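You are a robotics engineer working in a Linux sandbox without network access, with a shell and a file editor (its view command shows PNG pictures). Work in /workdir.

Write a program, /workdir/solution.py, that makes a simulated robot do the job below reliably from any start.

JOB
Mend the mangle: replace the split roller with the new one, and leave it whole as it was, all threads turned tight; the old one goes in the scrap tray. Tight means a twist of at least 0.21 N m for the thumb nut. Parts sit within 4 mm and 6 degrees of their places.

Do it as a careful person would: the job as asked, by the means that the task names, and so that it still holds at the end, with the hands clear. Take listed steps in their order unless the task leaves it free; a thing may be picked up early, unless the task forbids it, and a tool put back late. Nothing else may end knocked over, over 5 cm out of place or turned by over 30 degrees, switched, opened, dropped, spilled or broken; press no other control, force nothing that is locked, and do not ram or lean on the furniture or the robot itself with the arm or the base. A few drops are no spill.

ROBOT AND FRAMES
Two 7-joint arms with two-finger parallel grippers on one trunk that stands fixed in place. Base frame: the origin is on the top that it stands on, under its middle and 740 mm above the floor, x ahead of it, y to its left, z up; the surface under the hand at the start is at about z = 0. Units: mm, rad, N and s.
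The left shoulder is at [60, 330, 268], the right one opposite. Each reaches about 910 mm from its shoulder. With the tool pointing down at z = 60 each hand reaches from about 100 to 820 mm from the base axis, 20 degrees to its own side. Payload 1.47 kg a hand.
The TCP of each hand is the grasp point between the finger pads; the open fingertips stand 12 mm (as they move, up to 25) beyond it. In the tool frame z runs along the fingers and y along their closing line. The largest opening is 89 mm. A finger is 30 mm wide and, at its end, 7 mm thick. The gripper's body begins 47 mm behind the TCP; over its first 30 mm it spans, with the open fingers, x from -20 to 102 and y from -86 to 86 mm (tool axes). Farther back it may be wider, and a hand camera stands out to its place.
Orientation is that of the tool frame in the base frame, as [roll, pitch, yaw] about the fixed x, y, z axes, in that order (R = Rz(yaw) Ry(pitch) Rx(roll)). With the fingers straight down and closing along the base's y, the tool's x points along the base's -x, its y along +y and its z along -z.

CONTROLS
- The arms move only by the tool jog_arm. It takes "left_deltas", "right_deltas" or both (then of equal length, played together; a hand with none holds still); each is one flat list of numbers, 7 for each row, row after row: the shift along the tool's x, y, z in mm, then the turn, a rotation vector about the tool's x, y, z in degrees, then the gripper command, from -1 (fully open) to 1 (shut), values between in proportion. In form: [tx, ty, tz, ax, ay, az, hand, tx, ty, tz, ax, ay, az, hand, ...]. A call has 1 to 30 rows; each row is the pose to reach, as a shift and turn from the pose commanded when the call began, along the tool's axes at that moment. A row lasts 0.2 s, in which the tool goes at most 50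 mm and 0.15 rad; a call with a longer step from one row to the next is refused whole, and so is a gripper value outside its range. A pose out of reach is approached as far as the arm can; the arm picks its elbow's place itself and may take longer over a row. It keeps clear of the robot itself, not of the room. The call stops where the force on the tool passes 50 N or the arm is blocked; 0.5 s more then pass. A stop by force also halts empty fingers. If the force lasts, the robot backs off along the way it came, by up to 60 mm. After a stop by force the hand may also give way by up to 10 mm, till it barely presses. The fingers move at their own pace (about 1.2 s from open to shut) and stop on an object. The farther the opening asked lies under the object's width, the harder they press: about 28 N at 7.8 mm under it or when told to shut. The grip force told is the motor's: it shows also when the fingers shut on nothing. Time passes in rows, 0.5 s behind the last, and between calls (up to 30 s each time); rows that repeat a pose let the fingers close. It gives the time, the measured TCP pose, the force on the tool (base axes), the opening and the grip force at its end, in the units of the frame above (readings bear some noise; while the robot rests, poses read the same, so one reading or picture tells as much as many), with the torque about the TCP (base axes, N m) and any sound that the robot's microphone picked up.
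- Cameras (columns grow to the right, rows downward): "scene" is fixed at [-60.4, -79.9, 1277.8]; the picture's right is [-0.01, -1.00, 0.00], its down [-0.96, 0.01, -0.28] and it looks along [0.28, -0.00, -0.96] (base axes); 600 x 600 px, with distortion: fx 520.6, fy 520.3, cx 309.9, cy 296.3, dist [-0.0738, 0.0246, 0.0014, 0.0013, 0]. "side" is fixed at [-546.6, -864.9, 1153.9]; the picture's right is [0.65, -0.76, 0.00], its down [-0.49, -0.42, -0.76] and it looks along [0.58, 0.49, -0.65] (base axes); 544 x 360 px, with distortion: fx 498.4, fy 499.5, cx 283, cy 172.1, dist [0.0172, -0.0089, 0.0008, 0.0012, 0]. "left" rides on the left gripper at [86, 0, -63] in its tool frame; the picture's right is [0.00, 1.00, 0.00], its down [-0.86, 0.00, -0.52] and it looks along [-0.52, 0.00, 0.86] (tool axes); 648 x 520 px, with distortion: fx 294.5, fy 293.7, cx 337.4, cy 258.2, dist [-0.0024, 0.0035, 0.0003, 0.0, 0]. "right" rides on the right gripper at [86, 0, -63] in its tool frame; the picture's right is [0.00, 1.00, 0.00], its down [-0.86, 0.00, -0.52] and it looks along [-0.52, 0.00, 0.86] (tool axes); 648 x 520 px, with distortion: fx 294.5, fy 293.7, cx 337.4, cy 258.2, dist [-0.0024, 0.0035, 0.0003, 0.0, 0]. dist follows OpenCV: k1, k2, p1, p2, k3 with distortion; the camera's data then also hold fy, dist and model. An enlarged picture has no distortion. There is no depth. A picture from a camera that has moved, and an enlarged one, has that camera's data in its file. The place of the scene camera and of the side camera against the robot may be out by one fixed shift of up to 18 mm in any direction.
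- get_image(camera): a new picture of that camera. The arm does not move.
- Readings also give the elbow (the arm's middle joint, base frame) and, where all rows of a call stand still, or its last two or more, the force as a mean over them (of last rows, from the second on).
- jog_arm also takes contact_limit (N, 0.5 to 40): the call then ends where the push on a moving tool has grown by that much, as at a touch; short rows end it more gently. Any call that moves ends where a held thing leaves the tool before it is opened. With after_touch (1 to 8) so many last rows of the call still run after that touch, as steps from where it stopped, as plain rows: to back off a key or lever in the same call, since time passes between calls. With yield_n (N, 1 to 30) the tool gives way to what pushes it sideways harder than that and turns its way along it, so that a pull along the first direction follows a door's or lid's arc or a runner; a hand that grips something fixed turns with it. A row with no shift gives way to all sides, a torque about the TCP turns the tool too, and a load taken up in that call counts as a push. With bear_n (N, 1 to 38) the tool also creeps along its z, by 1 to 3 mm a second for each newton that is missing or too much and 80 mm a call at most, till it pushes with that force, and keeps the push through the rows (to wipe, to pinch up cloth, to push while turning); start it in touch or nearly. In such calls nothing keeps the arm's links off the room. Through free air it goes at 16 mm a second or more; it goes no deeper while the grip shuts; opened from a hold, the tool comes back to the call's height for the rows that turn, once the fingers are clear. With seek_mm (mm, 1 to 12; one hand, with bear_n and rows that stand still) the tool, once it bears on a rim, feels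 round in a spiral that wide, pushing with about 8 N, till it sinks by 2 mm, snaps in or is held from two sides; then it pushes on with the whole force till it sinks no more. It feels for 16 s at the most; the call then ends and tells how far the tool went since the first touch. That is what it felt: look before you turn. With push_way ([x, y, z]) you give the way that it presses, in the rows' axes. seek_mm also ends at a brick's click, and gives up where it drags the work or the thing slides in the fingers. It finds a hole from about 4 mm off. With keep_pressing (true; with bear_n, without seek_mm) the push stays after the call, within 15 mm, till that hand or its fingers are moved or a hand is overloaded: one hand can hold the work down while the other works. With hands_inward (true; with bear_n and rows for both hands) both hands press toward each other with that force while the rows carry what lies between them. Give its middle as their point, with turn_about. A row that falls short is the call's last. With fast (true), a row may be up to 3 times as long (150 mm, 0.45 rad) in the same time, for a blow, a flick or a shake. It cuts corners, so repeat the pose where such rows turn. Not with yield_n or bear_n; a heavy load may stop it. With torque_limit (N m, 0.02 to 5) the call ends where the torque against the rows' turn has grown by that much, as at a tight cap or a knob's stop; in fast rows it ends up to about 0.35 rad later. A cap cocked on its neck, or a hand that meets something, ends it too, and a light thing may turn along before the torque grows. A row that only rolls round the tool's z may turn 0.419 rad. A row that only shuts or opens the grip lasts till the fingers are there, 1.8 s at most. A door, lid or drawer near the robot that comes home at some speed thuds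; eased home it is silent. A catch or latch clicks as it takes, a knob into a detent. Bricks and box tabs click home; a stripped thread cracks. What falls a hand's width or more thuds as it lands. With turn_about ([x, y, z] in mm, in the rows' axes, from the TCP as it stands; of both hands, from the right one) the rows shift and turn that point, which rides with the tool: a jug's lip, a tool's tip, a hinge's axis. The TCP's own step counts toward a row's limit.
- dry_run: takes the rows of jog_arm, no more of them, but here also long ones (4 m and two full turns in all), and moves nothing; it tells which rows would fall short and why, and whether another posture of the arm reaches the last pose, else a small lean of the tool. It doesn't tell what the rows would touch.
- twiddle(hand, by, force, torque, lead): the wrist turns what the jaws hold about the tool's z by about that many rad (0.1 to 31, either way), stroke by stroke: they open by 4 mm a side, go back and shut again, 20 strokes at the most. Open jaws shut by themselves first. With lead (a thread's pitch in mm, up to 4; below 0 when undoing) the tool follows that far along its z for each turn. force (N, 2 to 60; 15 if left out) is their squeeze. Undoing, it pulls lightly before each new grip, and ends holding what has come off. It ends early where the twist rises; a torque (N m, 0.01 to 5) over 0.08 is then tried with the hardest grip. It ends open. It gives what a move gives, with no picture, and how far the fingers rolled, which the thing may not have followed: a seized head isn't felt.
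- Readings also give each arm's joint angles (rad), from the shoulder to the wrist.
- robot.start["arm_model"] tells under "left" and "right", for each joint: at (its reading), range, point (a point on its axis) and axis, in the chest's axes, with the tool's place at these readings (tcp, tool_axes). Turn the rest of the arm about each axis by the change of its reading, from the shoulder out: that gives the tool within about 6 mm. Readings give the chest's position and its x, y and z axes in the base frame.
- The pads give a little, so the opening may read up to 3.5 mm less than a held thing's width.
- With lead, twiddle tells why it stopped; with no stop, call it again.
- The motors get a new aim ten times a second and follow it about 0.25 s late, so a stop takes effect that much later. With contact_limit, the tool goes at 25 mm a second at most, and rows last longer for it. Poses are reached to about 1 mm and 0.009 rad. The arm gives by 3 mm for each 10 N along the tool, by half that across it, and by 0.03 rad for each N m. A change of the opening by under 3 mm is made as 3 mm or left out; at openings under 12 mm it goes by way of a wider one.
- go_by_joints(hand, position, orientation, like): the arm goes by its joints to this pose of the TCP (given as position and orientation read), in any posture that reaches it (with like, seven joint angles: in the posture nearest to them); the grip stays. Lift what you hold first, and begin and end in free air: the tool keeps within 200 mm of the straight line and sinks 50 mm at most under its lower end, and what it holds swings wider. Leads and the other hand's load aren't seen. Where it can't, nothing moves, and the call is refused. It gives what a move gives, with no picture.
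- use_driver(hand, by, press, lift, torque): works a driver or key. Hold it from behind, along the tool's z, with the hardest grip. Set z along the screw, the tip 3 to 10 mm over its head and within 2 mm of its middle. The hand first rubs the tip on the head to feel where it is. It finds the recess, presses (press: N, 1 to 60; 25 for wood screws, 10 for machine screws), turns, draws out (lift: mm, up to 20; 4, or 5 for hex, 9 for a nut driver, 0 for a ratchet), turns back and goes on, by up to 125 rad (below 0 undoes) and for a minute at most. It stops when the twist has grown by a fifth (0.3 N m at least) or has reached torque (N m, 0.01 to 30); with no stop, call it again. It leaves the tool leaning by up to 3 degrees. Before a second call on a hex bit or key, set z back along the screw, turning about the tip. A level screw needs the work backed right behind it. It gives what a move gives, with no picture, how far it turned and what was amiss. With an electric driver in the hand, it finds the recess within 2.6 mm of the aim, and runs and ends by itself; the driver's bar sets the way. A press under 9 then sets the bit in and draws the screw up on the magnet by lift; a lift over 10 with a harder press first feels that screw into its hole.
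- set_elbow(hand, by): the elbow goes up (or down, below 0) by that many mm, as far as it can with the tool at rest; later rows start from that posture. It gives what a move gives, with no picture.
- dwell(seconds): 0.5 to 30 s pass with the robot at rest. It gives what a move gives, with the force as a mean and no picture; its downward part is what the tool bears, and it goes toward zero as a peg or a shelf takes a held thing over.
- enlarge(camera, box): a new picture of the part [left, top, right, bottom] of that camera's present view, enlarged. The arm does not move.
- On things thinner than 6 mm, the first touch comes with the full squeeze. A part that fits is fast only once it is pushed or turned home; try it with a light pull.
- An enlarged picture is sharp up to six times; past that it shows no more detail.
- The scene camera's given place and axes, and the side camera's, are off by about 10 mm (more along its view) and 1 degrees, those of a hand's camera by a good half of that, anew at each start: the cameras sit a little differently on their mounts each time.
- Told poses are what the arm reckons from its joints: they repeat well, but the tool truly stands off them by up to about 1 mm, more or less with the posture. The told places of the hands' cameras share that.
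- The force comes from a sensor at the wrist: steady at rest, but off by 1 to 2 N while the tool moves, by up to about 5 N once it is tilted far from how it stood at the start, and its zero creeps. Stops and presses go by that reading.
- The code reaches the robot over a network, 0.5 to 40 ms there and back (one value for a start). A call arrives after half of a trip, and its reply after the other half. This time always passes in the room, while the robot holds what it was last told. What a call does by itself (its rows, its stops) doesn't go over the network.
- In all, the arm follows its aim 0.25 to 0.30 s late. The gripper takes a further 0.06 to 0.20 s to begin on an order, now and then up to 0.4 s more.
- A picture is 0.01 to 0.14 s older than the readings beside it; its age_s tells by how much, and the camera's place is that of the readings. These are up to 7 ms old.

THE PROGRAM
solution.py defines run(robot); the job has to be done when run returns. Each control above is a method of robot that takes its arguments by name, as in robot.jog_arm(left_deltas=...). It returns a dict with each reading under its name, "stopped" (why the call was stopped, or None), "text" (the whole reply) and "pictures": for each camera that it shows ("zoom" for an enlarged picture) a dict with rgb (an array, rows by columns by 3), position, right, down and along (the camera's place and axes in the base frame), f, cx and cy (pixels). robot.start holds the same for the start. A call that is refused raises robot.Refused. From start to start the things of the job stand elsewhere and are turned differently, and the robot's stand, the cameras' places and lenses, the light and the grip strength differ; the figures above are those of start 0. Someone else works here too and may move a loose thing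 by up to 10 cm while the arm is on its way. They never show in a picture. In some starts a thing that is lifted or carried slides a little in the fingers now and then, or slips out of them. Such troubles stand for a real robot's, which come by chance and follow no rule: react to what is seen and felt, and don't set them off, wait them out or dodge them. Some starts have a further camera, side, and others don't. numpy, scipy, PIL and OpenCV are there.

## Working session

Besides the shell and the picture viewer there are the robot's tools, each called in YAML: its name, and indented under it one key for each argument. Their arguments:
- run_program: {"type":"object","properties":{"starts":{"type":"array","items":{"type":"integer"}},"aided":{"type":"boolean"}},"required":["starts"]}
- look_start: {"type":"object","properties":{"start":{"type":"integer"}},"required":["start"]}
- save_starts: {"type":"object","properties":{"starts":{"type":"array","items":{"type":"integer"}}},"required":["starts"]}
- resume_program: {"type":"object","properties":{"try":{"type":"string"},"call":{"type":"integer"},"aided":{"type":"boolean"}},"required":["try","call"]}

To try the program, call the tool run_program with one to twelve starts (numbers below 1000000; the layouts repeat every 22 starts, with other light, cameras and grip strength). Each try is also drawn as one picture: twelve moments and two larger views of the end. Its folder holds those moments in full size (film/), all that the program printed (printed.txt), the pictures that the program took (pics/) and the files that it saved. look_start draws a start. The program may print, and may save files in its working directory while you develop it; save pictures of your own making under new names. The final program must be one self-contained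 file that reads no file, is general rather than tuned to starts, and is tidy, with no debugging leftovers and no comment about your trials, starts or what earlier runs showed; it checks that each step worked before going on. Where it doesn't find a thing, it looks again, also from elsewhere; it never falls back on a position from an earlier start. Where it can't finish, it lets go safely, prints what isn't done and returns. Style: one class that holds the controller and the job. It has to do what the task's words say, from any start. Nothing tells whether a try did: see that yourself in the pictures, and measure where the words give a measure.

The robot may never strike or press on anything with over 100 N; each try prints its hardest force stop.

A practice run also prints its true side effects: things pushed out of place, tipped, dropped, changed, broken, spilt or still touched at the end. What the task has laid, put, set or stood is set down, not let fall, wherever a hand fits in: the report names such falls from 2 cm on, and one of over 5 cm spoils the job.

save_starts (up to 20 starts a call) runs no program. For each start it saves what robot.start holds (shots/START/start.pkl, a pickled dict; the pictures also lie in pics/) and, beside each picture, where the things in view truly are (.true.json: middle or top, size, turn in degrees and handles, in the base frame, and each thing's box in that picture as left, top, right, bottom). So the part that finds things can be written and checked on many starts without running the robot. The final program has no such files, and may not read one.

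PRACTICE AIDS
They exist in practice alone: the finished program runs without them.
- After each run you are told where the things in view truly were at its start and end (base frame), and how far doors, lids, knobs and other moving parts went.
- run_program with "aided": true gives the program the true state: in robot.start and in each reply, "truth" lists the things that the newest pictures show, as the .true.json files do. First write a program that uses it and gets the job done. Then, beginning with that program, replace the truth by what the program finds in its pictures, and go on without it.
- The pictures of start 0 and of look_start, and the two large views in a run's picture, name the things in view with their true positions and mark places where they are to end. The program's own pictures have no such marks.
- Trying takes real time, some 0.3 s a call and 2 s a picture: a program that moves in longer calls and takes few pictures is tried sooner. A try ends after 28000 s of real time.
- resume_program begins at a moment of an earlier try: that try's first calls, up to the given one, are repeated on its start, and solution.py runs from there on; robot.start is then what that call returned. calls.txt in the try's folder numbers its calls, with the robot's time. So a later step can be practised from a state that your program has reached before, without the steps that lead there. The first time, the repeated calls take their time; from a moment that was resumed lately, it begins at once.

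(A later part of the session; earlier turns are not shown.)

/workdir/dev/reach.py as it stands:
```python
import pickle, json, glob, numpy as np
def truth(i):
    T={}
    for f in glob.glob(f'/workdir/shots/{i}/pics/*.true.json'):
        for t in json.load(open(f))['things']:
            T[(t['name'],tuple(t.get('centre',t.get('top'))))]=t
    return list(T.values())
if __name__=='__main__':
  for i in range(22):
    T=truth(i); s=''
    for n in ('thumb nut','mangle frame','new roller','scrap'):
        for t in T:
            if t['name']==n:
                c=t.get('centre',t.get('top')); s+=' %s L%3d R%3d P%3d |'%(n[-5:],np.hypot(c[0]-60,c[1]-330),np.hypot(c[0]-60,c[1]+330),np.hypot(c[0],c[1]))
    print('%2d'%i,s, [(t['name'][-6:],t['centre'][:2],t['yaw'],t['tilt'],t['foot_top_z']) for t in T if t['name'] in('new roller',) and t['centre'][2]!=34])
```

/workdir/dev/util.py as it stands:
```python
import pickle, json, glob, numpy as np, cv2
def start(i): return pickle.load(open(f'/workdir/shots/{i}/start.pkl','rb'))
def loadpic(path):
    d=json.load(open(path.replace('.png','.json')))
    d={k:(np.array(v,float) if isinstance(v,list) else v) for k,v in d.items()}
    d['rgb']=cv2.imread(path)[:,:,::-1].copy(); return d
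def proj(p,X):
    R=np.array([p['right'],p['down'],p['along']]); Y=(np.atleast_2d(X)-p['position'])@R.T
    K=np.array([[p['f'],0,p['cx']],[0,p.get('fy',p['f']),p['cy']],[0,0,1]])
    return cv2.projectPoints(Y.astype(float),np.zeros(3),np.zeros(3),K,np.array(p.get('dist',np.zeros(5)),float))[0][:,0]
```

```bash
cd /workdir; sed -n 900,920p src/60_mender.py; cat src/30_vision.py src/35_search.py
```

```text
    def finish(self):
        """Leave nothing in the hands, and take them clear of the work."""
        for part in self.things:
            try:
                if part.hand:
                    self.back_off(part)
                if part.hand:
                    self.bring(part, None)
            except (RuntimeError, self.robot.Refused) as snag:
                print(f"The {part.name} couldn't be set down: {snag}.")
        for hand in HANDS:
            try:
                self.step_aside(hand)
            except (RuntimeError, self.robot.Refused) as snag:
                print(f"The {hand} hand isn't aside: {snag}.")


def run(robot):
    Mender(robot).mend()
# --------------------------------------------------------------------------------------------- vision

def camera_of(picture):
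    """The told pose of a picture's camera."""
    pose = shift(*picture["position"])
    pose[:3, :3] = Rotation.from_matrix(np.array([picture[axis] for axis in ("right", "down", "along")]).T).as_matrix()
    return pose


def view_of(picture):
    """A picture without distortion."""
    rgb = np.ascontiguousarray(picture["rgb"][:, :, :3], np.uint8)
    lens = np.array([[picture["f"], 0, picture["cx"]], [0, picture.get("fy", picture["f"]), picture["cy"]], [0, 0, 1.0]])
    if np.any(picture.get("dist", 0)):
        maps = cv2.initUndistortRectifyMap(lens, np.array(picture["dist"], float), None, lens, rgb.shape[1::-1], cv2.CV_32F)
        rgb = cv2.remap(rgb, *maps, cv2.INTER_CUBIC, borderMode=cv2.BORDER_REPLICATE)
    tone = np.sqrt(cv2.GaussianBlur(rgb.astype(np.float32), (0, 0), 0.7) + 12) * 22
    return Record(rgb=rgb, tone=tone, lens=lens, size=np.array(rgb.shape[1::-1]))


def project(view, points):
    """Pixels and depths of points."""
    local = moved(inverse(view.pose), points)
    depth = local[..., 2]
    return local[..., :2] / np.maximum(depth, 1)[..., None] * view.lens[[0, 1], [0, 1]] + view.lens[:2, 2], depth


def in_picture(view, points, border=2):
    pixels, depth = project(view, points)
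    return (depth > 20) & (pixels >= border).all(-1) & (pixels <= view.size - 1 - border).all(-1)


def hidden(eye, points, things):
    """Which points are hidden from the eye by things, given as (shape, pose)."""
    covered = np.zeros(len(points), bool)
    for form, pose in things:
        back = inverse(pose)
        start, rays = moved(back, eye), (points - eye) @ back[:3, :3].T
        lengths = np.linalg.norm(rays, axis=1)
        for body in form.solids:
            offset = body.middle - start
            near = np.flatnonzero(~covered & (offset @ offset - (rays @ offset / lengths) ** 2 < body.radius ** 2))
            if len(near):
                speed = rays[near] @ body.planes[:, :3].T
                speed[np.abs(speed) < 1e-9] = 1e-9
                cross = -(body.planes[:, :3] @ start + body.planes[:, 3]) / speed
                enter = np.where(speed < 0, cross, 0).max(1)
                leave = np.minimum(np.where(speed > 0, cross, 1).min(1), 1)
                covered[near[(leave - enter) * lengths[near] > 0.6]] = True
    return covered


def behind_robot(view, points):
    rays, centres = points - view.pose[:3, 3], view.balls.centres - view.pose[:3, 3]
    lengths = np.linalg.norm(rays, axis=1, keepdims=True)
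    along = np.clip(rays @ centres.T / lengths, 0, lengths)
    return ((centres ** 2).sum(1) - 2 * along * (rays @ centres.T) / lengths + along ** 2 < view.balls.radii ** 2).any(1)


def visible_edges(view, form, pose, others=()):
    """The edge points of a shape that a view shows, and the direction across the edge in the picture."""
    eye = moved(inverse(pose), view.pose[:3, 3])
    sight = eye - form.points
    facing = np.einsum("nij,nj->ni", form.normals, sight / np.linalg.norm(sight, axis=1)[:, None])
    outline = (facing[:, 0] > 0) != (facing[:, 1] > 0)
    index = np.flatnonzero(outline | form.sharp & (facing.min(1) > 0.1))
    points = moved(pose, form.points[index])
    keep = in_picture(view, points, 4)
    index, points = index[keep], points[keep]
    keep = ~hidden(view.pose[:3, 3], points, [(form, pose), *others, *view.covers]) & ~behind_robot(view, points)
    index, points = index[keep], points[keep]
    pixels = project(view, points)[0]
    along = project(view, points + 0.1 * form.tangents[index] @ pose[:3, :3].T)[0] - pixels
    along /= np.linalg.norm(along, axis=1)[:, None] + 1e-12
    return Record(index=index, points=points, pixels=pixels, along=along, across=along[:, ::-1] * [1, -1],
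                  outline=outline[index])


def edge_profiles(view, edges, reach):
    """Strength of the change of colour across each edge point, at offsets from -reach to reach pixels."""
    steps = np.arange(-reach - 1, reach + 2)
    line = edges.pixels[:, None] + edges.across[:, None] * steps[None, :, None]
    colours = sum(cv2.remap(view.tone, (line + edges.along[:, None] * side).astype(np.float32), None, cv2.INTER_LINEAR,
                            borderMode=cv2.BORDER_REPLICATE) for side in (-2, -1, 0, 1, 2)) / 5
    return np.linalg.norm(colours[:, 2:] - colours[:, :-2], axis=2) / 2


def edge_peaks(profiles):
    """Offsets and strengths of the three strongest edges in each profile."""
    left, middle, right = profiles[:, :-2], profiles[:, 1:-1], profiles[:, 2:]
    peaks = np.where((middle > left) & (middle >= right), middle, 0)
    offsets = np.arange(peaks.shape[1]) - peaks.shape[1] // 2 + 0.5 * (left - right) / np.minimum(left + right - 2 * middle, -1e-6)
    best = np.argsort(-peaks, axis=1)[:, :3]
    return np.take_along_axis(offsets, best, 1), np.take_along_axis(peaks, best, 1)


def edge_slopes(view, edges, pivot):
    """How many pixels each edge point moves across its edge for a small shift and turn in the pivot's axes."""
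    local = moved(inverse(view.pose), edges.points)
    focal = view.lens[[0, 1], [0, 1]] * edges.across / local[:, 2:]
    slope = np.c_[focal, -(focal * local[:, :2]).sum(1) / local[:, 2]] @ view.pose[:3, :3].T @ pivot[:3, :3]
    return np.c_[slope, np.cross(moved(inverse(pivot), edges.points), slope)]


def sweep_edges(views, form, pose, pivot, spread, others):
    """The shift and turn within about the spread that lays most edge points on edges of the pictures."""
    tables = []
    for view in views:
        edges = visible_edges(view, form, pose, others)
        if len(edges.index) >= 8:
            slopes = edge_slopes(view, edges, pivot) * spread
            reach = int(np.clip(2 * np.median(np.linalg.norm(slopes, axis=1)) + 3, 4, 70))
            strength = edge_profiles(view, edges, reach)
            strength = strength / (strength + 0.5 * strength.max(1, keepdims=True) + 6) * (0.5 + edges.outline[:, None])
            every = 1 + len(slopes) // 300
            tables.append((slopes[::every], strength[::every].astype(np.float32), reach))
    random = np.random.default_rng(0)
    best = np.zeros((1, 6))
    for scale, count in ((0.8, 3000), (0.35, 1500), (0.15, 1000), (0.06, 600)) if tables else ():
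        tries = np.r_[best, best[random.integers(len(best), size=count)] + random.normal(size=(count, 6)) * scale]
        score = -0.004 * (tries ** 2).sum(1)
        for slopes, strength, reach in tables:
            soft = cv2.GaussianBlur(strength, (0, 1), max(0.5, 0.16 * scale * reach))
            soft -= soft.mean(1, keepdims=True)
            soft[:, [0, -1]] = 0
            columns = np.clip(np.rint(tries @ slopes.T).astype(int) + reach, 0, 2 * reach)
            score += soft[np.arange(len(slopes)), columns].mean(1) / len(tables)
        best = tries[np.argsort(-score)[:max(1, count // 100)]]
    return best[0] * spread


def fit_pose(views, form, pose, spread, pivot=None, others=(), sweep=True):
    """Lay a shape on the edges in the views. The spread tells how far the pose may be off, as a shift along and a
    turn about the axes of the pivot. Gives the pose, the share of the outline that lies on edges, how many points
    of the outline are in sight, and the information matrix of the fit."""
    pivot = shift(*pose[:3, 3]) if pivot is None else pivot
    spread = np.asarray(spread, float) + 1e-6
    inner = inverse(pivot) @ pose
    six = sweep_edges(views, form, pose, pivot, spread, others) if sweep else np.zeros(6)
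    fit = Record(pose=pose, share=0.0, count=0, information=np.eye(6) * 1e-9, places=np.zeros((0, 3)), hits=np.zeros(0))
    for width in (3.0, 2.0, 1.2, 0.8, 0.8):
        pose = pivot @ pose_of(six) @ inner
        rows = []
        for number, view in enumerate(views):
            edges = visible_edges(view, form, pose, others)
            if len(edges.index):
                rows.append((edge_slopes(view, edges, pivot @ shift(*six[:3])), edges.outline,
                             np.c_[edges.pixels, np.full(len(edges.index), 100 * number)],
                             *edge_peaks(edge_profiles(view, edges, int(2.5 * width) + 2))))
        if not rows:
            return fit
        slopes, outline, places, offsets, strengths = (np.concatenate(column) for column in zip(*rows))
        trust = np.clip((strengths - 2) / 8, 0, 1) * np.sqrt(strengths / (strengths.max(1, keepdims=True) + 1e-6))
        step = np.zeros(6)
        for _ in range(4):
            weights = trust * np.exp(-0.5 * ((offsets - (slopes @ step)[:, None]) / width) ** 2)
            pick = weights.argmax(1)[:, None]
            miss = np.take_along_axis(offsets, pick, 1)[:, 0]
            weight = np.take_along_axis(weights, pick, 1)[:, 0] * np.where(outline, 1.0, 0.4)
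            information = slopes.T @ (slopes * weight[:, None]) * 0.5
            step = np.linalg.solve(information + np.diag(spread ** -2.0), slopes.T @ (weight * miss) * 0.5 - six / spread ** 2)
        six = six_of(shift(*(six + step)[:3]) @ turn(*step[3:]) @ turn(*six[3:]))
        hits = ((np.abs(offsets - (slopes @ step)[:, None]) < 1.0) & (strengths > 4)).any(1)
        fit = Record(pose=pivot @ pose_of(six) @ inner, share=hits[outline].sum() / max(1, outline.sum()),
                     count=int(outline.sum()), information=information, places=places, hits=hits)
    return fit


def outdoes(fit, rival):
    """Whether a fit is better than a rival, judged only by the edge points in which the two differ."""
    apart = np.linalg.norm(fit.places[:, None] - rival.places, axis=2) > 2.5
    own, other = fit.hits[apart.all(1)], rival.hits[apart.all(0)]
    return own.sum() / (len(own) + 4) > other.sum() / (len(other) + 4) + 0.05




def colour_masks(view):
    """Sort the pixels by their colour against the table's, which is the greenest large area."""
    logs = np.log(cv2.GaussianBlur(view.rgb.astype(np.float32), (0, 0), 1.0) + 6)
    tints = logs @ np.array([[1, 0, 0], [-1, -1, 1], [0, 1, 0]], np.float32)
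    some = tints[::4, ::4].reshape(-1, 3)
    some = some[some[:, 2] >= np.percentile(some[:, 2], 20)]
    green = -some[:, 0] - 0.45 * some[:, 1]
    table = np.median(some[green >= np.percentile(green, 85)], axis=0)
    for _ in range(3):
        apart = np.abs(some - table)[:, :2].max(1)
        table = np.median(some[apart <= apart.min() + 0.05], axis=0)
    red, blue, light = np.moveaxis(tints - table, 2, 0)
    bare = (np.hypot(red, blue) < 0.08) & (light > -0.7)
    masks = {"table": bare, "any": ~bare, "blue": (blue - 1.5 * red > 0.2) & (light < -0.2), "wood": (red > 0.1) & (blue < 0.06),
             "pale": (red > 0.04) & (red < 0.22) & (blue > 0.07) & (blue < 0.3) & (light > -0.6)}
    return {colour: mask.astype(np.uint8) for colour, mask in masks.items()}


def unhidden(view, things):
    """Mask of the pixels that show neither the robot nor the things, given as (shape, pose)."""
    mask = np.ones(view.rgb.shape[:2], np.uint8)
    for pixel, depth, radius in zip(*project(view, view.balls.centres), view.balls.radii):
        if depth > radius + 30:
            cv2.circle(mask, tuple(pixel.astype(int).tolist()), int(1.25 * radius * view.lens[0, 0] / depth), 0, -1)
    for form, pose in (*things, *view.covers):
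        for body in form.solids:
            pixels, depth = project(view, moved(pose, body.corners))
            if (depth > 5).sum() > 2:
                cv2.fillConvexPoly(mask, cv2.convexHull(pixels[depth > 5].astype(np.int32)), 0)
    return cv2.erode(mask, np.ones((5, 5), np.uint8))


def share_beside_table(views, form, pose, others):
    """The share of a shape's outline that has the bare table beside it in the views."""
    flags = [False]
    for view in views:
        edges = visible_edges(view, form, pose, others)
        pixels = edges.pixels + np.multiply.outer((-3, 3), edges.across)
        columns, rows = np.rint(pixels[:, edges.outline]).astype(int).T
        flags += list(view.colours["table"][rows, columns].any(1))
    return np.mean(flags)


def grid_of(xs, ys):
    return np.dstack([*np.meshgrid(xs, ys), np.zeros((len(ys), len(xs)))])


def colour_counts(views, masks, colour, points):
    """How many views show each point of a grid, and how many of them show it in the colour."""
    seen, hits = np.zeros((2, *points.shape[:2]), np.float32)
    for view, mask in zip(views, masks):
        pixels, depth = project(view, points)
        states = cv2.remap(mask * (1 + view.colours[colour]), pixels.astype(np.float32), None, cv2.INTER_NEAREST) * (depth > 20)
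        seen += states > 0
        hits += states > 1
    return seen, hits


def likely_poses(views, masks, kind, form, lying, grid, allowed):
    """Where on the grid a shape that lies this way matches the colours in the views best: (score, pose), best first."""
    cell = grid[0, 1, 0] - grid[0, 0, 0]
    corners = moved(lying, form.corners)
    steps = np.arange(-1, 1.001, 1 / (np.abs(corners[:, :2]).max() * 1.15 // cell + 6))
    steps *= cell / (steps[1] - steps[0])
    patch, layers = grid_of(steps, steps), []
    for z in moved(lying, [(0, 0, level) for level in kind.levels])[:, 2]:
        local = moved(inverse(lying), patch.reshape(-1, 3) + z * UP)
        for colour in {body.colour for body in form.solids} - {None}:
            inside = np.any([depth_in(body, local) > -cell / 3 for body in form.solids if body.colour == colour], axis=0)
            if inside.any():
                inside = inside.reshape(patch.shape[:2]).astype(np.float32)
                ring = cv2.dilate(inside, np.ones((9, 9))) - cv2.dilate(inside, np.ones((3, 3)))
                seen, hits = colour_counts(views, masks, colour, grid + z * UP)
                layers.append(((hits - seen / 2) / (seen + 0.2), inside / inside.sum() - ring / ring.sum()))
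    best, yaws = np.full(grid.shape[:2], -1.0), np.zeros(grid.shape[:2])
    for yaw in np.arange(0, (2 * math.pi if tilt(lying) > 0.5 else kind.repeat) + 1e-3, 6 * DEG):
        spin = cv2.getRotationMatrix2D((len(steps) // 2,) * 2, -yaw / DEG, 1)
        score = sum(cv2.filter2D(evidence, -1, cv2.warpAffine(kernel, spin, kernel.shape), borderType=cv2.BORDER_CONSTANT)
                    for evidence, kernel in layers) / len(layers)
        yaws[score > best] = yaw
        best = np.maximum(best, score)
    best[~allowed] = -1
    found = []
    most, least, share = (6, 0.1, 0.4) if kind is LEAFLET else (3, 0.15, 0.6)
    while len(found) < most and best.max() > max([least] + [share * score for score, _ in found]):
        peak = np.unravel_index(best.argmax(), best.shape)
        found.append((best[peak], upright(*grid[peak], yaws[peak]) @ lying))
        local = moved(inverse(upright(*grid[peak], yaws[peak])), grid)
        best[np.hypot(local[..., 0] / max(10 * cell, 0.7 * corners[:, 0].max()), local[..., 1] / (10 * cell)) < 1] = -1
    return found
```

```bash
cd /workdir; cat dev/log.py dev/build.py dev/lg.sh dev/t17.py dev/sweep.sh; nproc; ls runs | tail -30
```

```text
import pickle, sys, time, traceback, warnings
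warnings.simplefilter("ignore")
np.set_printoptions(precision=2, suppress=True, linewidth=250)
LOG = open("log.txt", "w", buffering=1)
FITS, REPLIES, STATES, NOW = [], [], {}, Record(n=0, pic=0, cpu=time.process_time(), total=0.0, mender=None, tries=0)
KINDS = dict(FRAME=FRAME, NUT=NUT, BAR=BAR, SPRING=SPRING, BLOCK=BLOCK, ROLLER=ROLLER, TRAY=TRAY, REST=REST, LEAFLET=LEAFLET)
CAM = shift(86.25, 0, -63.2) @ turn(z=math.pi / 2) @ turn(x=-31.12 * DEG)
_print = print
def print(*a):
    _print(f"[{NOW.n}]", *a); _print("#####", *a, file=LOG)
    if str(a[0]).startswith("Trying"):
        NOW.tries += 1
        if NOW.tries > 7: raise KeyError("too many tries")
def note(*a): _print("     ", *a, file=LOG)
def callers(n=3):
    return ">".join([f.name for f in traceback.extract_stack()[:-2] if f.name not in ("jog", "drive", "<module>", "run", "mend", "call", "<genexpr>", "wrapped_", "found_")][-n:])
def brief(pose):
    e = Rotation.from_matrix(pose[:3, :3]).as_euler("xyz", degrees=True)
    return "(%.1f %.1f %.1f | %.1f %.1f %.1f)" % (*pose[:3, 3], *e)
def state_of(m):
    d = {k: v for k, v in m.__dict__.items() if k in ("openings", "mounts", "doubt", "shunned", "waiting", "arms", "aims")}
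    d["bare"] = np.packbits(m.bare)
    d["things"] = [{k: v for k, v in t.__dict__.items() if k not in ("kind", "form")} for t in m.things]
    return pickle.dumps(d)
class Logged:
    def __init__(self, robot):
        self.r, self.start, self.Refused = robot, robot.start, robot.Refused
        REPLIES.append({k: v for k, v in robot.start.items() if k != "pictures"})
        for p in robot.start.get("pictures", {}).values(): p["call"] = NOW.n
    def __getattr__(self, name):
        def call(**kw):
            cpu = time.process_time() - NOW.cpu; NOW.total += cpu
            hand = kw.get("hand") or kw.get("camera") or ("left" if "left_deltas" in kw else "right")
            if NOW.mender is not None and (name == "get_image" or "contact_limit" in kw or True): STATES[NOW.n] = state_of(NOW.mender)
            NOW.n += 1
            if NOW.mender is not None and NOW.mender.reply.get("t", 0) - self.start.get("t", 0) > 1300: raise KeyError("too long")
            try: r = getattr(self.r, name)(**kw)
            except self.Refused as e:
                note("REFUSED", name, e); raise
            REPLIES.append({**{k: v for k, v in r.items() if k not in ("pictures",)}, "name": name, "kw": kw})
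            for p in r.get("pictures", {}).values(): p["call"] = NOW.n
            rows = np.array(kw.get(hand + "_deltas", [])).reshape(-1, 7)
            extra = {k: v for k, v in kw.items() if "limit" in k or k in ("bear_n", "seek_mm", "yield_n")}
            if name == "dry_run": s = f"{len(rows)} rows " + ("SHORT " + r["text"][:300].replace("\n", "|") if "fall short" in r["text"] else "ok")
            elif name == "get_image":
                s = ""
            else:
                o = np.degrees(r[hand + "_orientation"])
                s = (f"{len(rows)}r {rows[-1, :6].round(1).tolist()} " if len(rows) else "") + f"{extra or ''} -> {r[hand + '_position']} ({o[0] % 360 - 180:.1f} {o[1]:.1f} {o[2]:.1f}) F{r.get(hand + '_mean force', r[hand + '_force'])} T{r[hand + '_ft_torque']} w{r[hand + '_width']} {str(r['stopped'] or '').replace('stopped in row ', 'STOP ')[:(7 if 'as much as was asked' in str(r['stopped']) else 400)]}"
                odd = [l for l in r.get("text", "").split("\n") if ("out of reach" in l or not l.startswith(("t:", "left", "right", "chest", "stops so", "head pan"))) and l.strip() and not r["stopped"] and name != "get_image"]
                if odd: s += " TEXT " + "|".join(odd)[:400]
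            _print(f"{NOW.n} t{r.get('t', 0):.0f}" + (f" cpu{cpu:.1f}" if cpu > 0.5 else ""), hand[0].upper(), name[:4], callers(2), s, file=LOG)
            if name == "get_image" and "truth" in r: note("truth", [(t["name"][-6:], *t.get("centre", t.get("top")), t["yaw"]) for t in r["truth"] if t["name"][-5:] not in ("scrap",) and "crank" not in t["name"]])
            NOW.cpu = time.process_time()
            return r
        return call
_view_of, _fit_pose = view_of, fit_pose
def view_of(picture):
    view = _view_of(picture); view.call = picture.get("call"); view.picture = {k: v for k, v in picture.items() if k != "rgb"}
    return view
def fit_pose(views, form, pose, spread, pivot=None, others=(), sweep=True):
    fit = _fit_pose(views, form, pose, spread, pivot, others, sweep)
    name = next((k for k, kind in KINDS.items() if kind.form.solids[0].radius == form.solids[0].radius), "?")
    six = six_of(inverse(pose) @ fit.pose)
    if callers(1) != "fitted": note("fit", callers(1), name, [v.call for v in views], brief(fit.pose), "moved", six[:3], six[3:] / DEG, "share %.2f n %d" % (fit.share, fit.count))
    edges = [visible_edges(v, form, fit.pose, others) for v in views]
    FITS.append(dict(n=NOW.n, name=name, who=callers(1), guess=pose, pose=fit.pose, share=fit.share, count=fit.count, spread=spread, pivot=pivot,
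                     views=[(v.call, v.hand, v.pose, e.pixels.astype(np.float32), e.outline) for v, e in zip(views, edges)]))
    return fit
_mm = Mender.measure_mangle
def wrapped_(self, view):
    seen = _mm(self, view)
    six = six_of(inverse(CAM) @ self.mounts[view.hand])
    note("mangle", brief(self.frame.pose), "seen", seen, "mount", six[:3], six[3:] / DEG)
    return seen
Mender.measure_mangle = wrapped_
_find = Mender.find
def found_(self, thing, views, radius=None):
    first, before = len(FITS), thing.pose
    ok = _find(self, thing, views, radius)
    note("find", thing.name, ok, radius, [v.call for v in views][-3:], brief(thing.pose) if ok else "", "was", None if before is None else brief(before), "shares", sorted({round(float(f["share"]), 2) for f in FITS[first:]})[::-1][:3])
    return ok
Mender.find = found_
def restore(m, blob):
    d = pickle.loads(blob)
    m.bare = np.unpackbits(d.pop("bare"))[:m.bare.size].reshape(m.bare.shape) > 0
    for t, s in zip(m.things, d.pop("things")): t.__dict__.update(s)
    m.__dict__.update(d)
def body(m): m.mend()
def run(robot):
    try:
        NOW.mender = Mender(Logged(robot))
        body(NOW.mender)
    except Exception:
        print(traceback.format_exc())
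    finally:
        print("cpu %.0f t %s" % (NOW.total, NOW.mender.reply.get("t")))
        pickle.dump(dict(fits=FITS, replies=REPLIES, states=STATES), open("record.pkl", "wb"))
import glob,sys
s=''.join(open(f).read().rstrip('\n')+'\n\n\n' for f in sorted(glob.glob('/workdir/src/*.py'))).rstrip('\n')+'\n'
open('/workdir/dev/plain.py','w').write(s)
for f in sys.argv[1:]: s+='\n\n'+open(f'/workdir/dev/{f}.py').read()
open('/workdir/solution.py','w').write(s)
#!/bin/bash
# lg.sh TRY FROM TO [grep -v pattern]
awk -v a=$2 -v b=$3 '/^[0-9]+ /{n=$1} n>=a && n<=b' $(ls $1/log.txt /workdir/runs/$1*/log.txt 2>/dev/null) | grep -v "truth\|dry_\|get_ \|fit fitted${4:+\|$4}" | sed -E 's/jog_ //; s/\[[-0-9., ]*\] (.*)->/\1->/; s/contact_limit/cl/; s/torque_limit/tl/; s/, /,/g; s/ +/ /g' | cut -c1-${W:-170}
import sys,warnings,glob; warnings.simplefilter('ignore'); sys.path.insert(0,'/workdir/dev')
from t5 import *
for d in sorted(glob.glob('/workdir/runs/020*')):
    r=load(d.split('/')[-1]); out=[]
    for i,x in enumerate(r.replies):
        if x.get('name') in('jog_arm','go_by_joints'):
            kw=x['kw']; h=kw.get('hand') or ('left' if 'left_deltas' in kw else 'right'); p=reading(r,i-1)
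            if p[h+'_finger_force']>10 and p[h+'_width']>10:
                if x['name']=='go_by_joints': out.append('J'); continue
                rows=np.array(kw[h+'_deltas']).reshape(-1,7); T=tool_of(p,h); pts=moved(T,rows[:,:3])
                if np.linalg.norm(pts[-1,:2]-T[:2,3])>100 or pts[:,2].max()>330: out.append('%d@%d'%(len(rows),pts[:,2].max()))
    print(d[-3:],' '.join(out))
#!/bin/bash
# usage: sweep.sh name "starts" [mock args]
n=$1; st=($2); shift; shift
cp /workdir/dev/plain.py /tmp/plain_$n.py
export PLAIN=/tmp/plain_$n.py OMP_NUM_THREADS=1 PYTHONWARNINGS=ignore
a=(); b=()
for i in "${!st[@]}"; do if (( i % 2 )); then b+=(${st[$i]}); else a+=(${st[$i]}); fi; done
python3 /workdir/dev/mock.py ${a[@]} "$@" > /tmp/sw_${n}_a.txt 2>&1 &
python3 /workdir/dev/mock.py ${b[@]} "$@" > /tmp/sw_${n}_b.txt 2>&1
wait
cat /tmp/sw_${n}_a.txt /tmp/sw_${n}_b.txt
2
015_start4
016_start4
017_start2
017_start6
017_start7
018_start100
018_start101
018_start102
018_start103
018_start104
018_start105
018_start106
018_start107
018_start108
018_start109
018_start110
018_start111
019_start101
020_start112
020_start113
020_start114
020_start115
020_start116
020_start117
020_start118
020_start119
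020_start120
020_start121
020_start122
020_start123
```

```bash
cd /workdir; cat dev/ed.py; cat dev/mock.py
```

```text
def sub(path,a,b,n=1):
    path={'M':'src/60_mender.py','V':'src/30_vision.py','T':'src/20_things.py','G':'src/50_grips.py','A':'src/40_arms.py','S':'src/35_search.py','H':'src/00_head.py'}.get(path,path)
    s=open(path).read(); assert s.count(a)>=1,(path,a); assert n==0 or s.count(a)==n,(path,a,s.count(a)); open(path,'w').write(s.replace(a,b))
def method(name,text,path='src/60_mender.py'):
    import re
    s=open(path).read(); m=re.search(r'    def %s\(.*?(?=\n\n    (def |# ---|@)|\n\n\ndef )'%name,s,re.S); assert m,name
    open(path,'w').write(s[:m.start()]+text.strip('\n')+s[m.end():])
"""Offline stand-in for the robot: kinematics, crude contacts, crude pictures."""
import sys, time, math, importlib.util, itertools, traceback, os
sys.path.insert(0,'/workdir/dev')
import numpy as np, cv2
cv2.setNumThreads(1)
from scipy.spatial.transform import Rotation
from types import SimpleNamespace as R
spec=importlib.util.spec_from_file_location('plain',os.environ.get('PLAIN','/workdir/dev/plain.py')); P=importlib.util.module_from_spec(spec); spec.loader.exec_module(P)
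from reach import truth
from util import start
DEG=math.pi/180
np.set_printoptions(precision=2,suppress=True,linewidth=200)
COL=dict(table=(150,178,135),floor=(150,85,40),blue=(50,70,115),wood=(228,185,120),pale=(222,216,208),brass=(205,175,60),steel=(110,110,112),old=(160,115,50),black=(35,35,33),white=(240,232,228),tray=(195,190,188),red=(190,50,40))
def faces_of(body):
    if not hasattr(body,'faces'):
        body.faces=[]
        for pl in body.planes:
            on=body.corners[np.abs(body.corners@pl[:3]+pl[3])<1e-2]
            if len(on)<3: continue
            c=on.mean(0); u=on[0]-c; u/=np.linalg.norm(u); v=np.cross(pl[:3],u)
            body.faces.append((on[np.argsort(np.arctan2((on-c)@v,(on-c)@u))],pl))
    return body.faces
class Refused(Exception): pass
class Mock:
    Refused=Refused
    def __init__(s,i,seed=0,trouble=0.0,verbose=False):
        s.rng=np.random.default_rng(seed*100+i); s.st=start(i); s.t=0; s.verbose=verbose; s.trouble=trouble
        s.expo=0; s.high=0; s.J=0; s.calls=0; s.pics=0; s.notes=[]; s.cpu=0; s.cpu0=None; s.keep=None; s.force=os.environ.get("FORCE","").split(); s.shove=int(os.environ.get("SHOVE",0))
        chest=P.shift(*s.st['chest position']); chest[:3,:3]=Rotation.from_matrix(np.array(s.st['chest axes']).T).as_matrix()
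        s.arms={h:P.arm_of(s.st['arm_model'][h],chest) for h in P.HANDS}
        s.q={h:np.array(s.st[h+'_joint angles'],float) for h in P.HANDS}
        s.cmd={h:s.fk(h) for h in P.HANDS}; s.meas=dict(s.cmd)
        s.off={h:P.shift(*s.rng.normal(size=3)*0.4) for h in P.HANDS}
        s.w={h:88.8 for h in P.HANDS}; s.F={h:np.zeros(3) for h in P.HANDS}; s.Tz={h:0.0 for h in P.HANDS}
        s.mount={h:P.pose_of(np.r_[s.rng.normal(size=3)*3.3,s.rng.normal(size=3)*0.006]) for h in P.HANDS}
        s.cam=P.shift(86,0,-63); s.cam[:3,:3]=Rotation.from_matrix(np.array([[0,1,0],[-0.8555,0,-0.518],[-0.518,0,0.8555]]).T).as_matrix()
        T={t['name']:t for t in truth(i)}; B=i%22 in(6,10,12,16)
        m=T['mangle frame']; s.M=P.upright(*m['centre'][:2],0,m['yaw']*DEG)
        n=T['new roller']; rest={1:(350,-250),5:(300,-400),6:(850,50),7:(300,-500),10:(850,50),18:(300,-500)}.get(i%22,n['centre'][:2])
        s.RT=P.upright(*rest,0,math.pi/2*B); tr=T['scrap']
        def th(name,kind,pose,colour,seat=None): return R(name=name,kind=kind,form=kind.form,pose=pose,colour=colour,seat=seat,hand=None,held=None,turns=0.0,threaded=False,twist=0.0)
        s.things=[th('frame',P.FRAME,s.M,'pale'),th('tray',P.TRAY,P.upright(*tr['top'][:2],0,(tr['yaw']+90)*DEG),'tray'),th('rest',P.REST,s.RT,'wood'),
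                  th('leaflet',P.LEAFLET,s.RT@P.upright(265,-50,0,-math.pi/2),'pale')]
        for name,kind,seat in P.STACK:
            s.things.append(th(name,kind,s.M@seat,{id(P.NUT):'brass',id(P.BAR):'wood',id(P.SPRING):'steel',id(P.BLOCK):'brass'}[id(kind)],seat))
            if kind is P.NUT: s.things[-1].threaded=True; s.things[-1].twist=0.25
        s.things+=[th('old',P.ROLLER,s.M@P.ROLLER_SEAT,'old',P.ROLLER_SEAT),th('new',P.ROLLER,P.upright(*n['centre'],n['yaw']*DEG),'pale',P.ROLLER_SEAT)]
        s.table=P.box((-420,350),(-310,940),(-20,0)); s.floor=P.box((-3000,3000),(-3000,3000),(-760,-740))
        s.start=s.reply(pictures=P.HANDS); s.start['arm_model']=s.st['arm_model']; s.cpu0=time.process_time()
    def note(s,text):
        if not s.notes or s.notes[-1][1][:30]!=text[:30]:
            s.notes.append((s.calls,text)); print('   !! call',s.calls,'t %.0f'%s.t,text)
    def fk(s,h,q=None): return P.link_poses(s.arms[h],s.q[h] if q is None else q)[6]@s.arms[h].tool
    def true(s,h): return s.off[h]@s.meas[h]
    def held(s,h): return next((t for t in s.things if t.hand==h),None)
    def enter(s):
        d=time.process_time()-s.cpu0; s.cpu+=d; s.t+=min(d,30); s.calls+=1
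        if s.verbose and d>3: print('      cpu %.1f before call'%d,s.calls)
    def reply(s,stopped=None,text='',pictures=()):
        r=dict(stopped=stopped,t=s.t,text=text,pictures={h:s.render(h) for h in pictures})
        r['chest position']=s.st['chest position']; r['chest axes']=s.st['chest axes']
        for h in P.HANDS:
            r[h+'_position']=s.meas[h][:3,3].round(1).tolist(); r[h+'_orientation']=list(Rotation.from_matrix(s.meas[h][:3,:3]).as_euler('xyz').round(3))
            t=s.held(h); f=s.F[h]-(P.UP*t.kind.weight if t and not t.threaded else 0)
            r[h+'_force']=(f+s.rng.normal(size=3)*0.25).round(1).tolist(); r[h+'_ft_torque']=[0,0,round(s.Tz[h]+s.rng.normal()*0.005,2)]
            r[h+'_width']=round(s.w[h],1); r[h+'_finger_force']=28.0 if t else 0.0; r[h+'_joint angles']=list(s.q[h].round(3))
        s.cpu0=time.process_time()
        return r
    # pictures
    def render(s,h):
        s.pics+=1
        W,H,f,cx,cy=648,520,294.5,337.4,258.2; C=s.true(h)@s.cam@s.mount[h]; back=P.inverse(C)
        img=np.zeros((H,W,3),np.float32); inv=np.zeros((H,W),np.float32); X=(np.arange(W,dtype=np.float32)-cx)/f; Y=(np.arange(H,dtype=np.float32)-cy)/f
        light=np.array([0.3,0.2,0.93])
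        def draw(body,pose,colour):
            T=back@pose
            for pts,pl in faces_of(body):
                n=T[:3,:3]@pl[:3]; d=pl[3]-n@T[:3,3]
                if d<=0: continue
                q=P.moved(T,pts)
                if q[:,2].min()<8:
                    if q[:,2].max()<8: continue
                    out=[]
                    for a,b in zip(q,np.roll(q,-1,0)):
                        if a[2]>=8: out.append(a)
                        if (a[2]>=8)!=(b[2]>=8): out.append(a+(b-a)*(8-a[2])/(b[2]-a[2]))
                    q=np.array(out)
                px=q[:,:2]/q[:,2:]*f+(cx,cy)
                x0,y0=np.maximum(np.floor(px.min(0)).astype(int)-1,0); x1,y1=np.minimum(np.ceil(px.max(0)).astype(int)+2,(W,H))
                if x1<=x0 or y1<=y0: continue
                xs=np.arange(x0,x1,dtype=np.float32)[None]; ys=np.arange(y0,y1,dtype=np.float32)[:,None]
                e=np.roll(px,-1,0)-px; L=np.linalg.norm(e,axis=1); sg=np.sign((px[:,0]*e[:,1]-px[:,1]*e[:,0]).sum())
                m=np.ones((y1-y0,x1-x0),bool)
                for p,v,l in zip(px,e,L):
                    if l>1e-6: m&=(np.float32(sg*v[0]/l)*(ys-np.float32(p[1]))-np.float32(sg*v[1]/l)*(xs-np.float32(p[0])))>=-0.01
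                z=-(n[0]*X[None,x0:x1]+n[1]*Y[y0:y1,None]+n[2])/d
                m&=z>inv[y0:y1,x0:x1]
                inv[y0:y1,x0:x1][m]=z[m]; img[y0:y1,x0:x1][m]=np.array(COL[colour])*(0.72+0.28*(pose[:3,:3]@pl[:3])@light)
        draw(s.floor,np.eye(4),'floor'); draw(s.table,s.RT,'table')
        for t in s.things:
            for b in t.form.solids:
                c=t.colour
                if t.name=='frame': c=b.colour or ('steel' if b.radius<20 else 'pale')
                elif t.kind is P.ROLLER and b.colour is None: c='steel'
                draw(b,t.pose,c)
        for b in P.finger_shape(s.w[h]).solids[:6]: draw(b,s.true(h),'black')
        for g in P.HANDS:
            balls=P.arm_balls(s.arms[g],s.q[g],P.hand_balls(s.w[g]) if g!=h else np.zeros((0,4)))
            for c,r,l in zip(P.moved(back,balls.centres),balls.radii,balls.links):
                if c[2]>r+20 and (g!=h or l<4):
                    u,v=c[:2]/c[2]*f+(cx,cy); rr=r*f/c[2]; x0,y0,x1,y1=max(0,int(u-rr)),max(0,int(v-rr)),min(W,int(u+rr)+1),min(H,int(v+rr)+1)
                    if x1>x0 and y1>y0:
                        m=(np.hypot(np.arange(x0,x1)[None]-u,np.arange(y0,y1)[:,None]-v)<rr)&(1/(c[2]-r/2)>inv[y0:y1,x0:x1])
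                        inv[y0:y1,x0:x1][m]=1/(c[2]-r/2); img[y0:y1,x0:x1][m]=COL['white']
        img=cv2.GaussianBlur(img,(0,0),0.8)+s.rng.standard_normal((H,W,3),np.float32)*2
        told=s.meas[h]@s.cam; rgb=np.clip(img,0,255).astype(np.uint8)
        if s.keep: cv2.imwrite(f'{s.keep}/{s.calls:03d}_{h}.png',rgb[:,:,::-1])
        return dict(rgb=rgb,position=told[:3,3],right=told[:3,0],down=told[:3,1],along=told[:3,2],f=f,cx=cx,cy=cy)
    def get_image(s,camera):
        s.enter(); s.t+=0.05; return {k:v for k,v in s.reply(pictures=[camera]).items() if k in('pictures','text','stopped')}
    def dwell(s,seconds):
        s.enter(); s.t+=seconds; return s.reply()
    # physics
    def support(s,t,pose):
        """height at which the part's origin is stopped"""
        L=P.inverse(s.M)@pose
        if abs(L[0,3])<150 and abs(L[1,3])<80 and t.seat is not None:
            seats=[x.seat for x in s.things if x.kind is t.kind]
            ends=[[e,0,0] for e in (-120,120)] if P.is_long(t.kind) else [[0,0,0]] if t.kind is P.NUT else [[e,0,0] for e in (-12,12)]
            miss=min(np.abs(P.moved(L,ends)[::d,:2]-P.moved(seat,ends)[:,:2]).max() for seat in seats for d in ((1,-1) if P.is_long(t.kind) else (1,)))
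            if t.inside or miss<{id(P.BAR):1.4,id(P.NUT):0.6}.get(id(t.kind),t.kind.play*1.2):
                if L[2,3]<t.kind.entry-0.3: t.inside=True
                if L[2,3]>t.kind.entry+0.3: t.inside=False
                return t.seat[2,3]+6*(t.kind is P.NUT)
            if miss<25: return t.kind.entry
        L=P.inverse(s.things[1].pose)@pose
        stand=-(t.form.corners@pose[2,:3]).min()
        if abs(L[0,3])<155 and abs(L[1,3])<55: return stand+4
        return stand
    def fingers(s,h,g):
        want=(1-g)*44.5; t=s.held(h); T=s.true(h); w0=s.w[h]
        if t and want>t.kind.width+0.5:
            t.hand=None; s.F[h]=np.zeros(3); s.Tz[h]=0
            if not t.threaded: s.land(t)
            t=None
        if t: return 0
        s.w[h]=want
        for t in s.things[4:]:
            L=P.inverse(T)@t.pose; c=P.moved(L,(0,0,t.kind.pinch-3*(P.tilt(t.pose)>0.5 and t.kind is P.BLOCK)))
            if P.is_long(t.kind) and abs(L[0,0])>0.3: c=c-L[:3,0]*c[0]/L[0,0]*(abs(c[0])<90)
            if t.hand is None and want<t.kind.width<=w0+1 and abs(c[1])<8 and abs(c[0])<14 and -5<c[2]<26:
                if t.name.endswith('spring') and s.things[6].hand is None and P.gap(s.things[6].pose,s.M@s.things[6].seat)[0]<5: continue
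                yaw=0 if t.kind is P.NUT else -math.asin(L[1,0])*np.sign(L[0,0]) if P.is_long(t.kind) else 0
                yaw=-yaw
                if abs(yaw)>0.3: continue
                inside=P.gap(t.pose,s.M@t.seat)[0]<12 or t.threaded
                t.inside=inside
                if abs(c[1])>3 or abs(yaw)>0.05: s.note(f'sloppy grip of {t.name}: {c} {yaw:.3f}')
                if not t.threaded: L=P.shift(c[0],0,c[2])@P.turn(z=-yaw*(t.kind is not P.ROLLER))@P.shift(*-c)@L
                t.hand,t.held=h,L; s.w[h]=t.kind.width; break
        return abs(s.w[h]-w0)/75+0.25 if abs(s.w[h]-w0)>1 else 0
    def land(s,t):
        z=s.support(t,t.pose)
        if t.name=='new' and P.gap(t.pose,s.RT)[0]<60: z=34
        if t.pose[2,3]-z>3: s.note(f'{t.name} fell {t.pose[2,3]-z:.0f}')
        fell=t.pose[2,3]-z>10
        if len(t.kind.rests)>1 and z<60:
            rest=max(t.kind.rests,key=lambda r:r[2,:3]@t.pose[2,:3])
            if rest[2,:3]@t.pose[2,:3]<0.985: s.note(f'{t.name} let go tilted')
            if fell and t.kind is P.SPRING: t.pose=P.upright(*t.pose[:2,3],0,P.heading(t.pose)+s.rng.normal()*0.2+math.pi*s.rng.integers(2))@t.kind.rests[1]
            elif fell: rest=t.kind.rests[s.rng.integers(len(t.kind.rests))]; t.pose=P.upright(*t.pose[:2,3],0,s.rng.uniform(0,6.28))@rest
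            else: t.pose=P.upright(*t.pose[:2,3],0,P.heading(t.pose@P.inverse(rest)))@rest
        else: t.pose=P.upright(*t.pose[:2,3],z,P.heading(t.pose))
        if t.inside and t.kind is P.NUT: t.threaded,t.turns,t.twist=True,6.0,0.0
    def step(s,h,goal,rolled):
        arm=s.arms[h]; q=s.q[h][None]
        for _ in range(4): q,ok=P.step_towards(arm,q,goal[None])
        lim=np.array(s.st['arm_model'][h]['range']).T; q=np.clip(q[0],lim[0]+0.02,lim[1]-0.02); q[3]=max(q[3],0.45)
        s.q[h]=q; pose=s.fk(h); short=P.gap(pose,goal)[0]>3 or P.gap(pose,goal)[1]>0.05
        pose=pose@P.pose_of(np.r_[s.rng.normal(size=3)*0.3,s.rng.normal(size=3)*(0.003,0.003,0.002)]); s.F[h]=np.zeros(3); t=s.held(h)
        if t:
            want=s.off[h]@pose@t.held
            if t.kind is P.NUT and not t.threaded and t.inside and want[2,3]<224.5 and rolled>0: t.threaded,t.turns,t.twist=True,6.0,0.0
            if t.threaded:
                t.turns-=rolled/2/math.pi
                t.twist=max(0,-t.turns*2*math.pi*0.6); s.Tz[h]=t.twist
                seat=min((s.M@x.seat for x in s.things if x.kind is P.NUT),key=lambda x:P.gap(x,t.pose)[0])
                t.pose=P.raised(seat,min(6,max(t.turns,0))); d=t.pose[:3,3]-want[:3,3]
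                if t.turns>6 and d[2]<-0.3: t.threaded=False; t.pose=want
                else: s.F[h]=d*(6.7,6.7,3.3); pose=P.shift(*d)@pose
            else:
                pen=s.support(t,want)-want[2,3]
                if pen>0: s.F[h]=np.array([0,0,3.3*pen]); pose=P.raised(pose,pen); want=P.raised(want,pen)
                t.pose=want
        s.meas[h]=pose
        return short
    def check(s,h):
        t=s.held(h); b=P.arm_balls(s.arms[h],s.q[h],P.hand_balls(s.w[h])); mv=b.links>0
        if (b.centres[:,2]-b.radii)[mv].min()<-1: s.note(f'{h} hits table')
        for x in s.things:
            if x.hand is None:
                room=P.room_to_boxes(b.centres,b.radii,x.kind.boxes,x.pose)
                if room[mv].min()<(-3.4 if x.kind is P.NUT or x.kind is P.BLOCK else -1.5): s.note(f'{h} link {b.links[mv][room[mv].argmin()]} hits {x.name} by {-room[mv].min():.1f}')
                if t and not t.inside and not t.threaded:
                    pts=P.moved(P.inverse(x.pose)@t.pose,t.form.points[::5])
                    d=max(P.depth_in(body,pts).max() for body in x.form.solids)
                    if d>3.2+3*(x.name=='rest'): s.note(f'{t.name} hits {x.name} by {d:.1f}')
        o=P.HANDS[1-P.HANDS.index(h)]; ob=P.arm_balls(s.arms[o],s.q[o],P.hand_balls(s.w[o]))
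        if P.room_to_balls(b.centres[mv],b.radii[mv],ob.centres,ob.radii)<0: s.note('arms meet')
    def rows(s,left_deltas,right_deltas,limit=True):
        h='left' if left_deltas is not None else 'right'; rows=np.array(left_deltas or right_deltas,float).reshape(-1,7)
        if not 1<=len(rows)<=30 or np.abs(rows[:,6]).max()>1 or not np.isfinite(rows).all(): raise Refused(f'bad rows {len(rows)} {rows[:,6]}')
        poses=[P.pose_of(np.r_[r[:3],r[3:6]*DEG]) for r in rows]
        for a,b in zip([np.eye(4)]+poses,poses):
            six=P.six_of(P.inverse(a)@b); roll=np.linalg.norm(six[3:5])<1e-3
            if limit and (np.linalg.norm(six[:3])>50 or np.linalg.norm(six[3:])>(0.419 if roll else 0.15)): raise Refused(f'long step {six}')
        return h,rows,poses
    def jog_arm(s,left_deltas=None,right_deltas=None,contact_limit=None,torque_limit=None,bear_n=None,seek_mm=None):
        s.enter()
        if seek_mm:
            h='left' if left_deltas else 'right'; t=s.held(h); seat=min((s.M@x.seat for x in s.things if x.kind is P.NUT),key=lambda x:P.gap(x,t.pose)[0])
            s.cmd[h]=P.shift(*seat[:3,3]+(0,0,5)-t.pose[:3,3])@s.meas[h]; t.inside=True; s.step(h,s.cmd[h],0); s.cmd[h]=s.meas[h]; s.t+=5; return s.reply('sank')
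        pass; h,rows,poses=s.rows(left_deltas,right_deltas); base=s.cmd[h]; f0=s.F[h].copy(); t0=s.Tz[h]; stopped=None; text=''; prev=np.eye(4); t_in=s.t
        for r,rel in zip(rows,poses):
            lastz=s.meas[h][2,3]; six=P.six_of(P.inverse(prev)@rel); d=np.linalg.norm(six[:3]); wait=s.fingers(h,r[6])
            s.t+=max(0.2,d/25*(contact_limit is not None),wait*(d<1e-6 and np.linalg.norm(six[3:])<1e-6))
            n=max(1,math.ceil(d/0.5) if contact_limit else 1,math.ceil(abs(six[5])/0.03) if torque_limit else 1)
            for k in range(1,n+1):
                goal=base@prev@P.pose_of(six*k/n)
                if s.step(h,goal,six[5]/n): text='out of reach'; s.note(f'{h} fell short')
                s.cmd[h]=goal if not text else s.fk(h)
                if np.linalg.norm(s.F[h])>50: stopped='force'; s.note('force stop')
                if contact_limit and np.linalg.norm(s.F[h]-f0)>contact_limit and np.linalg.norm(s.F[h])>np.linalg.norm(f0): stopped='contact'
                if torque_limit and s.Tz[h]-t0>torque_limit: stopped='torque'
                if stopped: break
            prev=rel; s.check(h); t=s.held(h)
            if t and not t.inside and not t.threaded and not contact_limit: s.expo+=(s.meas[h][2,3]/280)**2; s.high+=s.meas[h][2,3]>320
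            forced=t and any(f in t.name for f in s.force) and t.pose[2,3]<120 and d>25 and all(P.room_to_boxes(P.moved(t.pose,t.form.points)*(1,1,0)+(0,0,3),np.zeros(len(t.form.points)),o.kind.boxes,o.pose).min()>12 for o in s.things if o is not t) and s.rng.random()<0.6
            if forced: s.force.remove(next(f for f in s.force if f in t.name))
            if t and not t.inside and not t.threaded and d>20 and (forced or s.rng.random()<s.trouble):
                if forced or s.rng.random()<0.5: s.note(f'(trouble) {t.name} slips out'); t.hand=None; s.w[h]=0; s.land(t)
                else: s.note(f'(trouble) {t.name} slides'); t.held=P.shift(*s.rng.uniform(-4,4,3)*(1,0,0.5))@P.turn(y=s.rng.uniform(-.06,.06))@t.held
            if not t and d>20 and s.meas[h][2,3]>300 and s.rng.random()<s.trouble/5:
                loose=[x for x in s.things[4:] if x.hand is None and x.pose[2,3]<25]
                if loose: x=loose[s.rng.integers(len(loose))]; x.pose=P.shift(*s.rng.uniform(-40,40,2))@x.pose@P.turn(z=s.rng.uniform(-.4,.4)); s.note(f'(trouble) {x.name} moved')
            if not t and s.shove:
                for x in s.things[4:]:
                    if x.hand is None and x.pose[2,3]<25 and P.gap(x.pose,s.meas[h])[0]<110 and s.meas[h][2,3]<lastz-5 and s.shove and s.rng.random()<0.5:
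                        for _ in range(50):
                            a=s.rng.uniform(0,6.28); new=P.shift(*s.rng.uniform(30,100)*np.array([math.cos(a),math.sin(a)]))@x.pose@P.turn(z=s.rng.uniform(-.4,.4))
                            if x.kind is P.BLOCK: new=P.upright(*new[:2,3],0,P.heading(new))@x.kind.rests[s.rng.choice([0,1,2,1,2,3,4,5])]
                            pts=P.moved(new,x.form.points[::3])
                            if all(P.room_to_boxes(pts,np.zeros(len(pts)),o.kind.boxes,o.pose).min()>8 for o in s.things if o is not x) and P.depth_in(s.table,P.moved(P.inverse(s.RT),pts*(1,1,0)-(0,0,10))).min()>0:
                                x.pose=new; s.shove-=1; s.note(f'(trouble) {x.name} shoved, tilt {P.tilt(new)/DEG:.0f} x up {new[2,0]:.1f}'); break
            if stopped: break
        s.t+=0.5+0.5*bool(stopped)
        if s.verbose>1: print(f'      {s.calls} t {s.t:.1f} +{s.t-t_in:.1f} {h} {len(rows)} rows ->',s.meas[h][:3,3].round(1),'yaw %.0f'%(P.heading(s.meas[h])/DEG),'w',round(s.w[h]),stopped or '',[f.name for f in traceback.extract_stack()[:-1] if f.name not in('jog','drive','<module>','run','mend','one')][-3:])
        return s.reply(stopped,text)
    def dry_run(s,left_deltas=None,right_deltas=None):
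        s.enter(); h,rows,poses=s.rows(left_deltas,right_deltas,False); poses=[s.cmd[h]@p for p in poses]
        path=[p for a,b in zip([s.cmd[h]]+poses,poses) for p in P.straight(a,b)]; s.calls-=0
        return s.reply(text='every row is in reach' if P.follow(s.arms[h],s.q[h],[path])[1].all() else 'row would fall short')
    def go_by_joints(s,hand,position,orientation,like=None):
        s.enter(); goal=P.shift(*position); goal[:3,:3]=Rotation.from_euler('xyz',orientation).as_matrix(); q=np.array(like)[None]
        for _ in range(10): q,ok=P.step_towards(s.arms[hand],q,goal[None])
        if not ok[0]: raise Refused('no posture')
        for qq in np.linspace(s.q[hand],q[0],20): s.q[hand]=qq; s.step(hand,s.fk(hand),0); s.check(hand)
        s.cmd[hand]=goal; s.t+=3.5; s.J+=bool(s.held(hand)); s.expo+=40*bool(s.held(hand))
        if s.verbose>1: print(f'      {s.calls} t {s.t:.1f} {hand} by joints',q[0])
        return s.reply()
    def verdict(s):
        bad=[]
        for t in s.things[4:]:
            if t.name=='old':
                if np.abs(P.moved(P.inverse(s.things[1].pose),t.pose[:3,3])-(0,0,26)).max()>15: bad.append('old')
            elif min(P.gap(s.M@x.seat,t.pose)[0] for x in s.things if x.kind is t.kind)>4 or t.hand: bad.append(t.name)
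            elif t.kind is P.NUT and t.twist<0.23: bad.append('loose')
        return bad
def one(i,seed=0,trouble=0.0,verbose=0,keep=None):
    m=Mock(i,seed,trouble,verbose); m.keep=keep; t=time.time()
    if verbose<1: P.print=lambda x:None if x.startswith('Done') else print('   ',m.calls,x)
    else: P.print=lambda x:print(f'  [{m.calls} t {m.t:.0f} cpu {m.cpu:.0f}]',x)
    try: P.run(m)
    except Exception: traceback.print_exc()
    print(f'== start {i}: bad {m.verdict()} notes {len(m.notes)} sim {m.t:.0f} cpu {m.cpu:.0f} calls {m.calls} pics {m.pics} real {time.time()-t:.0f} expo {m.expo:.0f} high {m.high} J {m.J}',flush=True)
    return m
if __name__=='__main__':
    import argparse; a=argparse.ArgumentParser(); a.add_argument('starts',type=int,nargs='*'); a.add_argument('-v',type=int,default=0); a.add_argument('-s',type=int,default=0); a.add_argument('-t',type=float,default=0); a.add_argument('-k'); a=a.parse_args()
    if a.k: os.system(f'rm -rf {a.k}; mkdir -p {a.k}')
    for i in a.starts: one(i,a.s,a.t,a.v,a.k)
```

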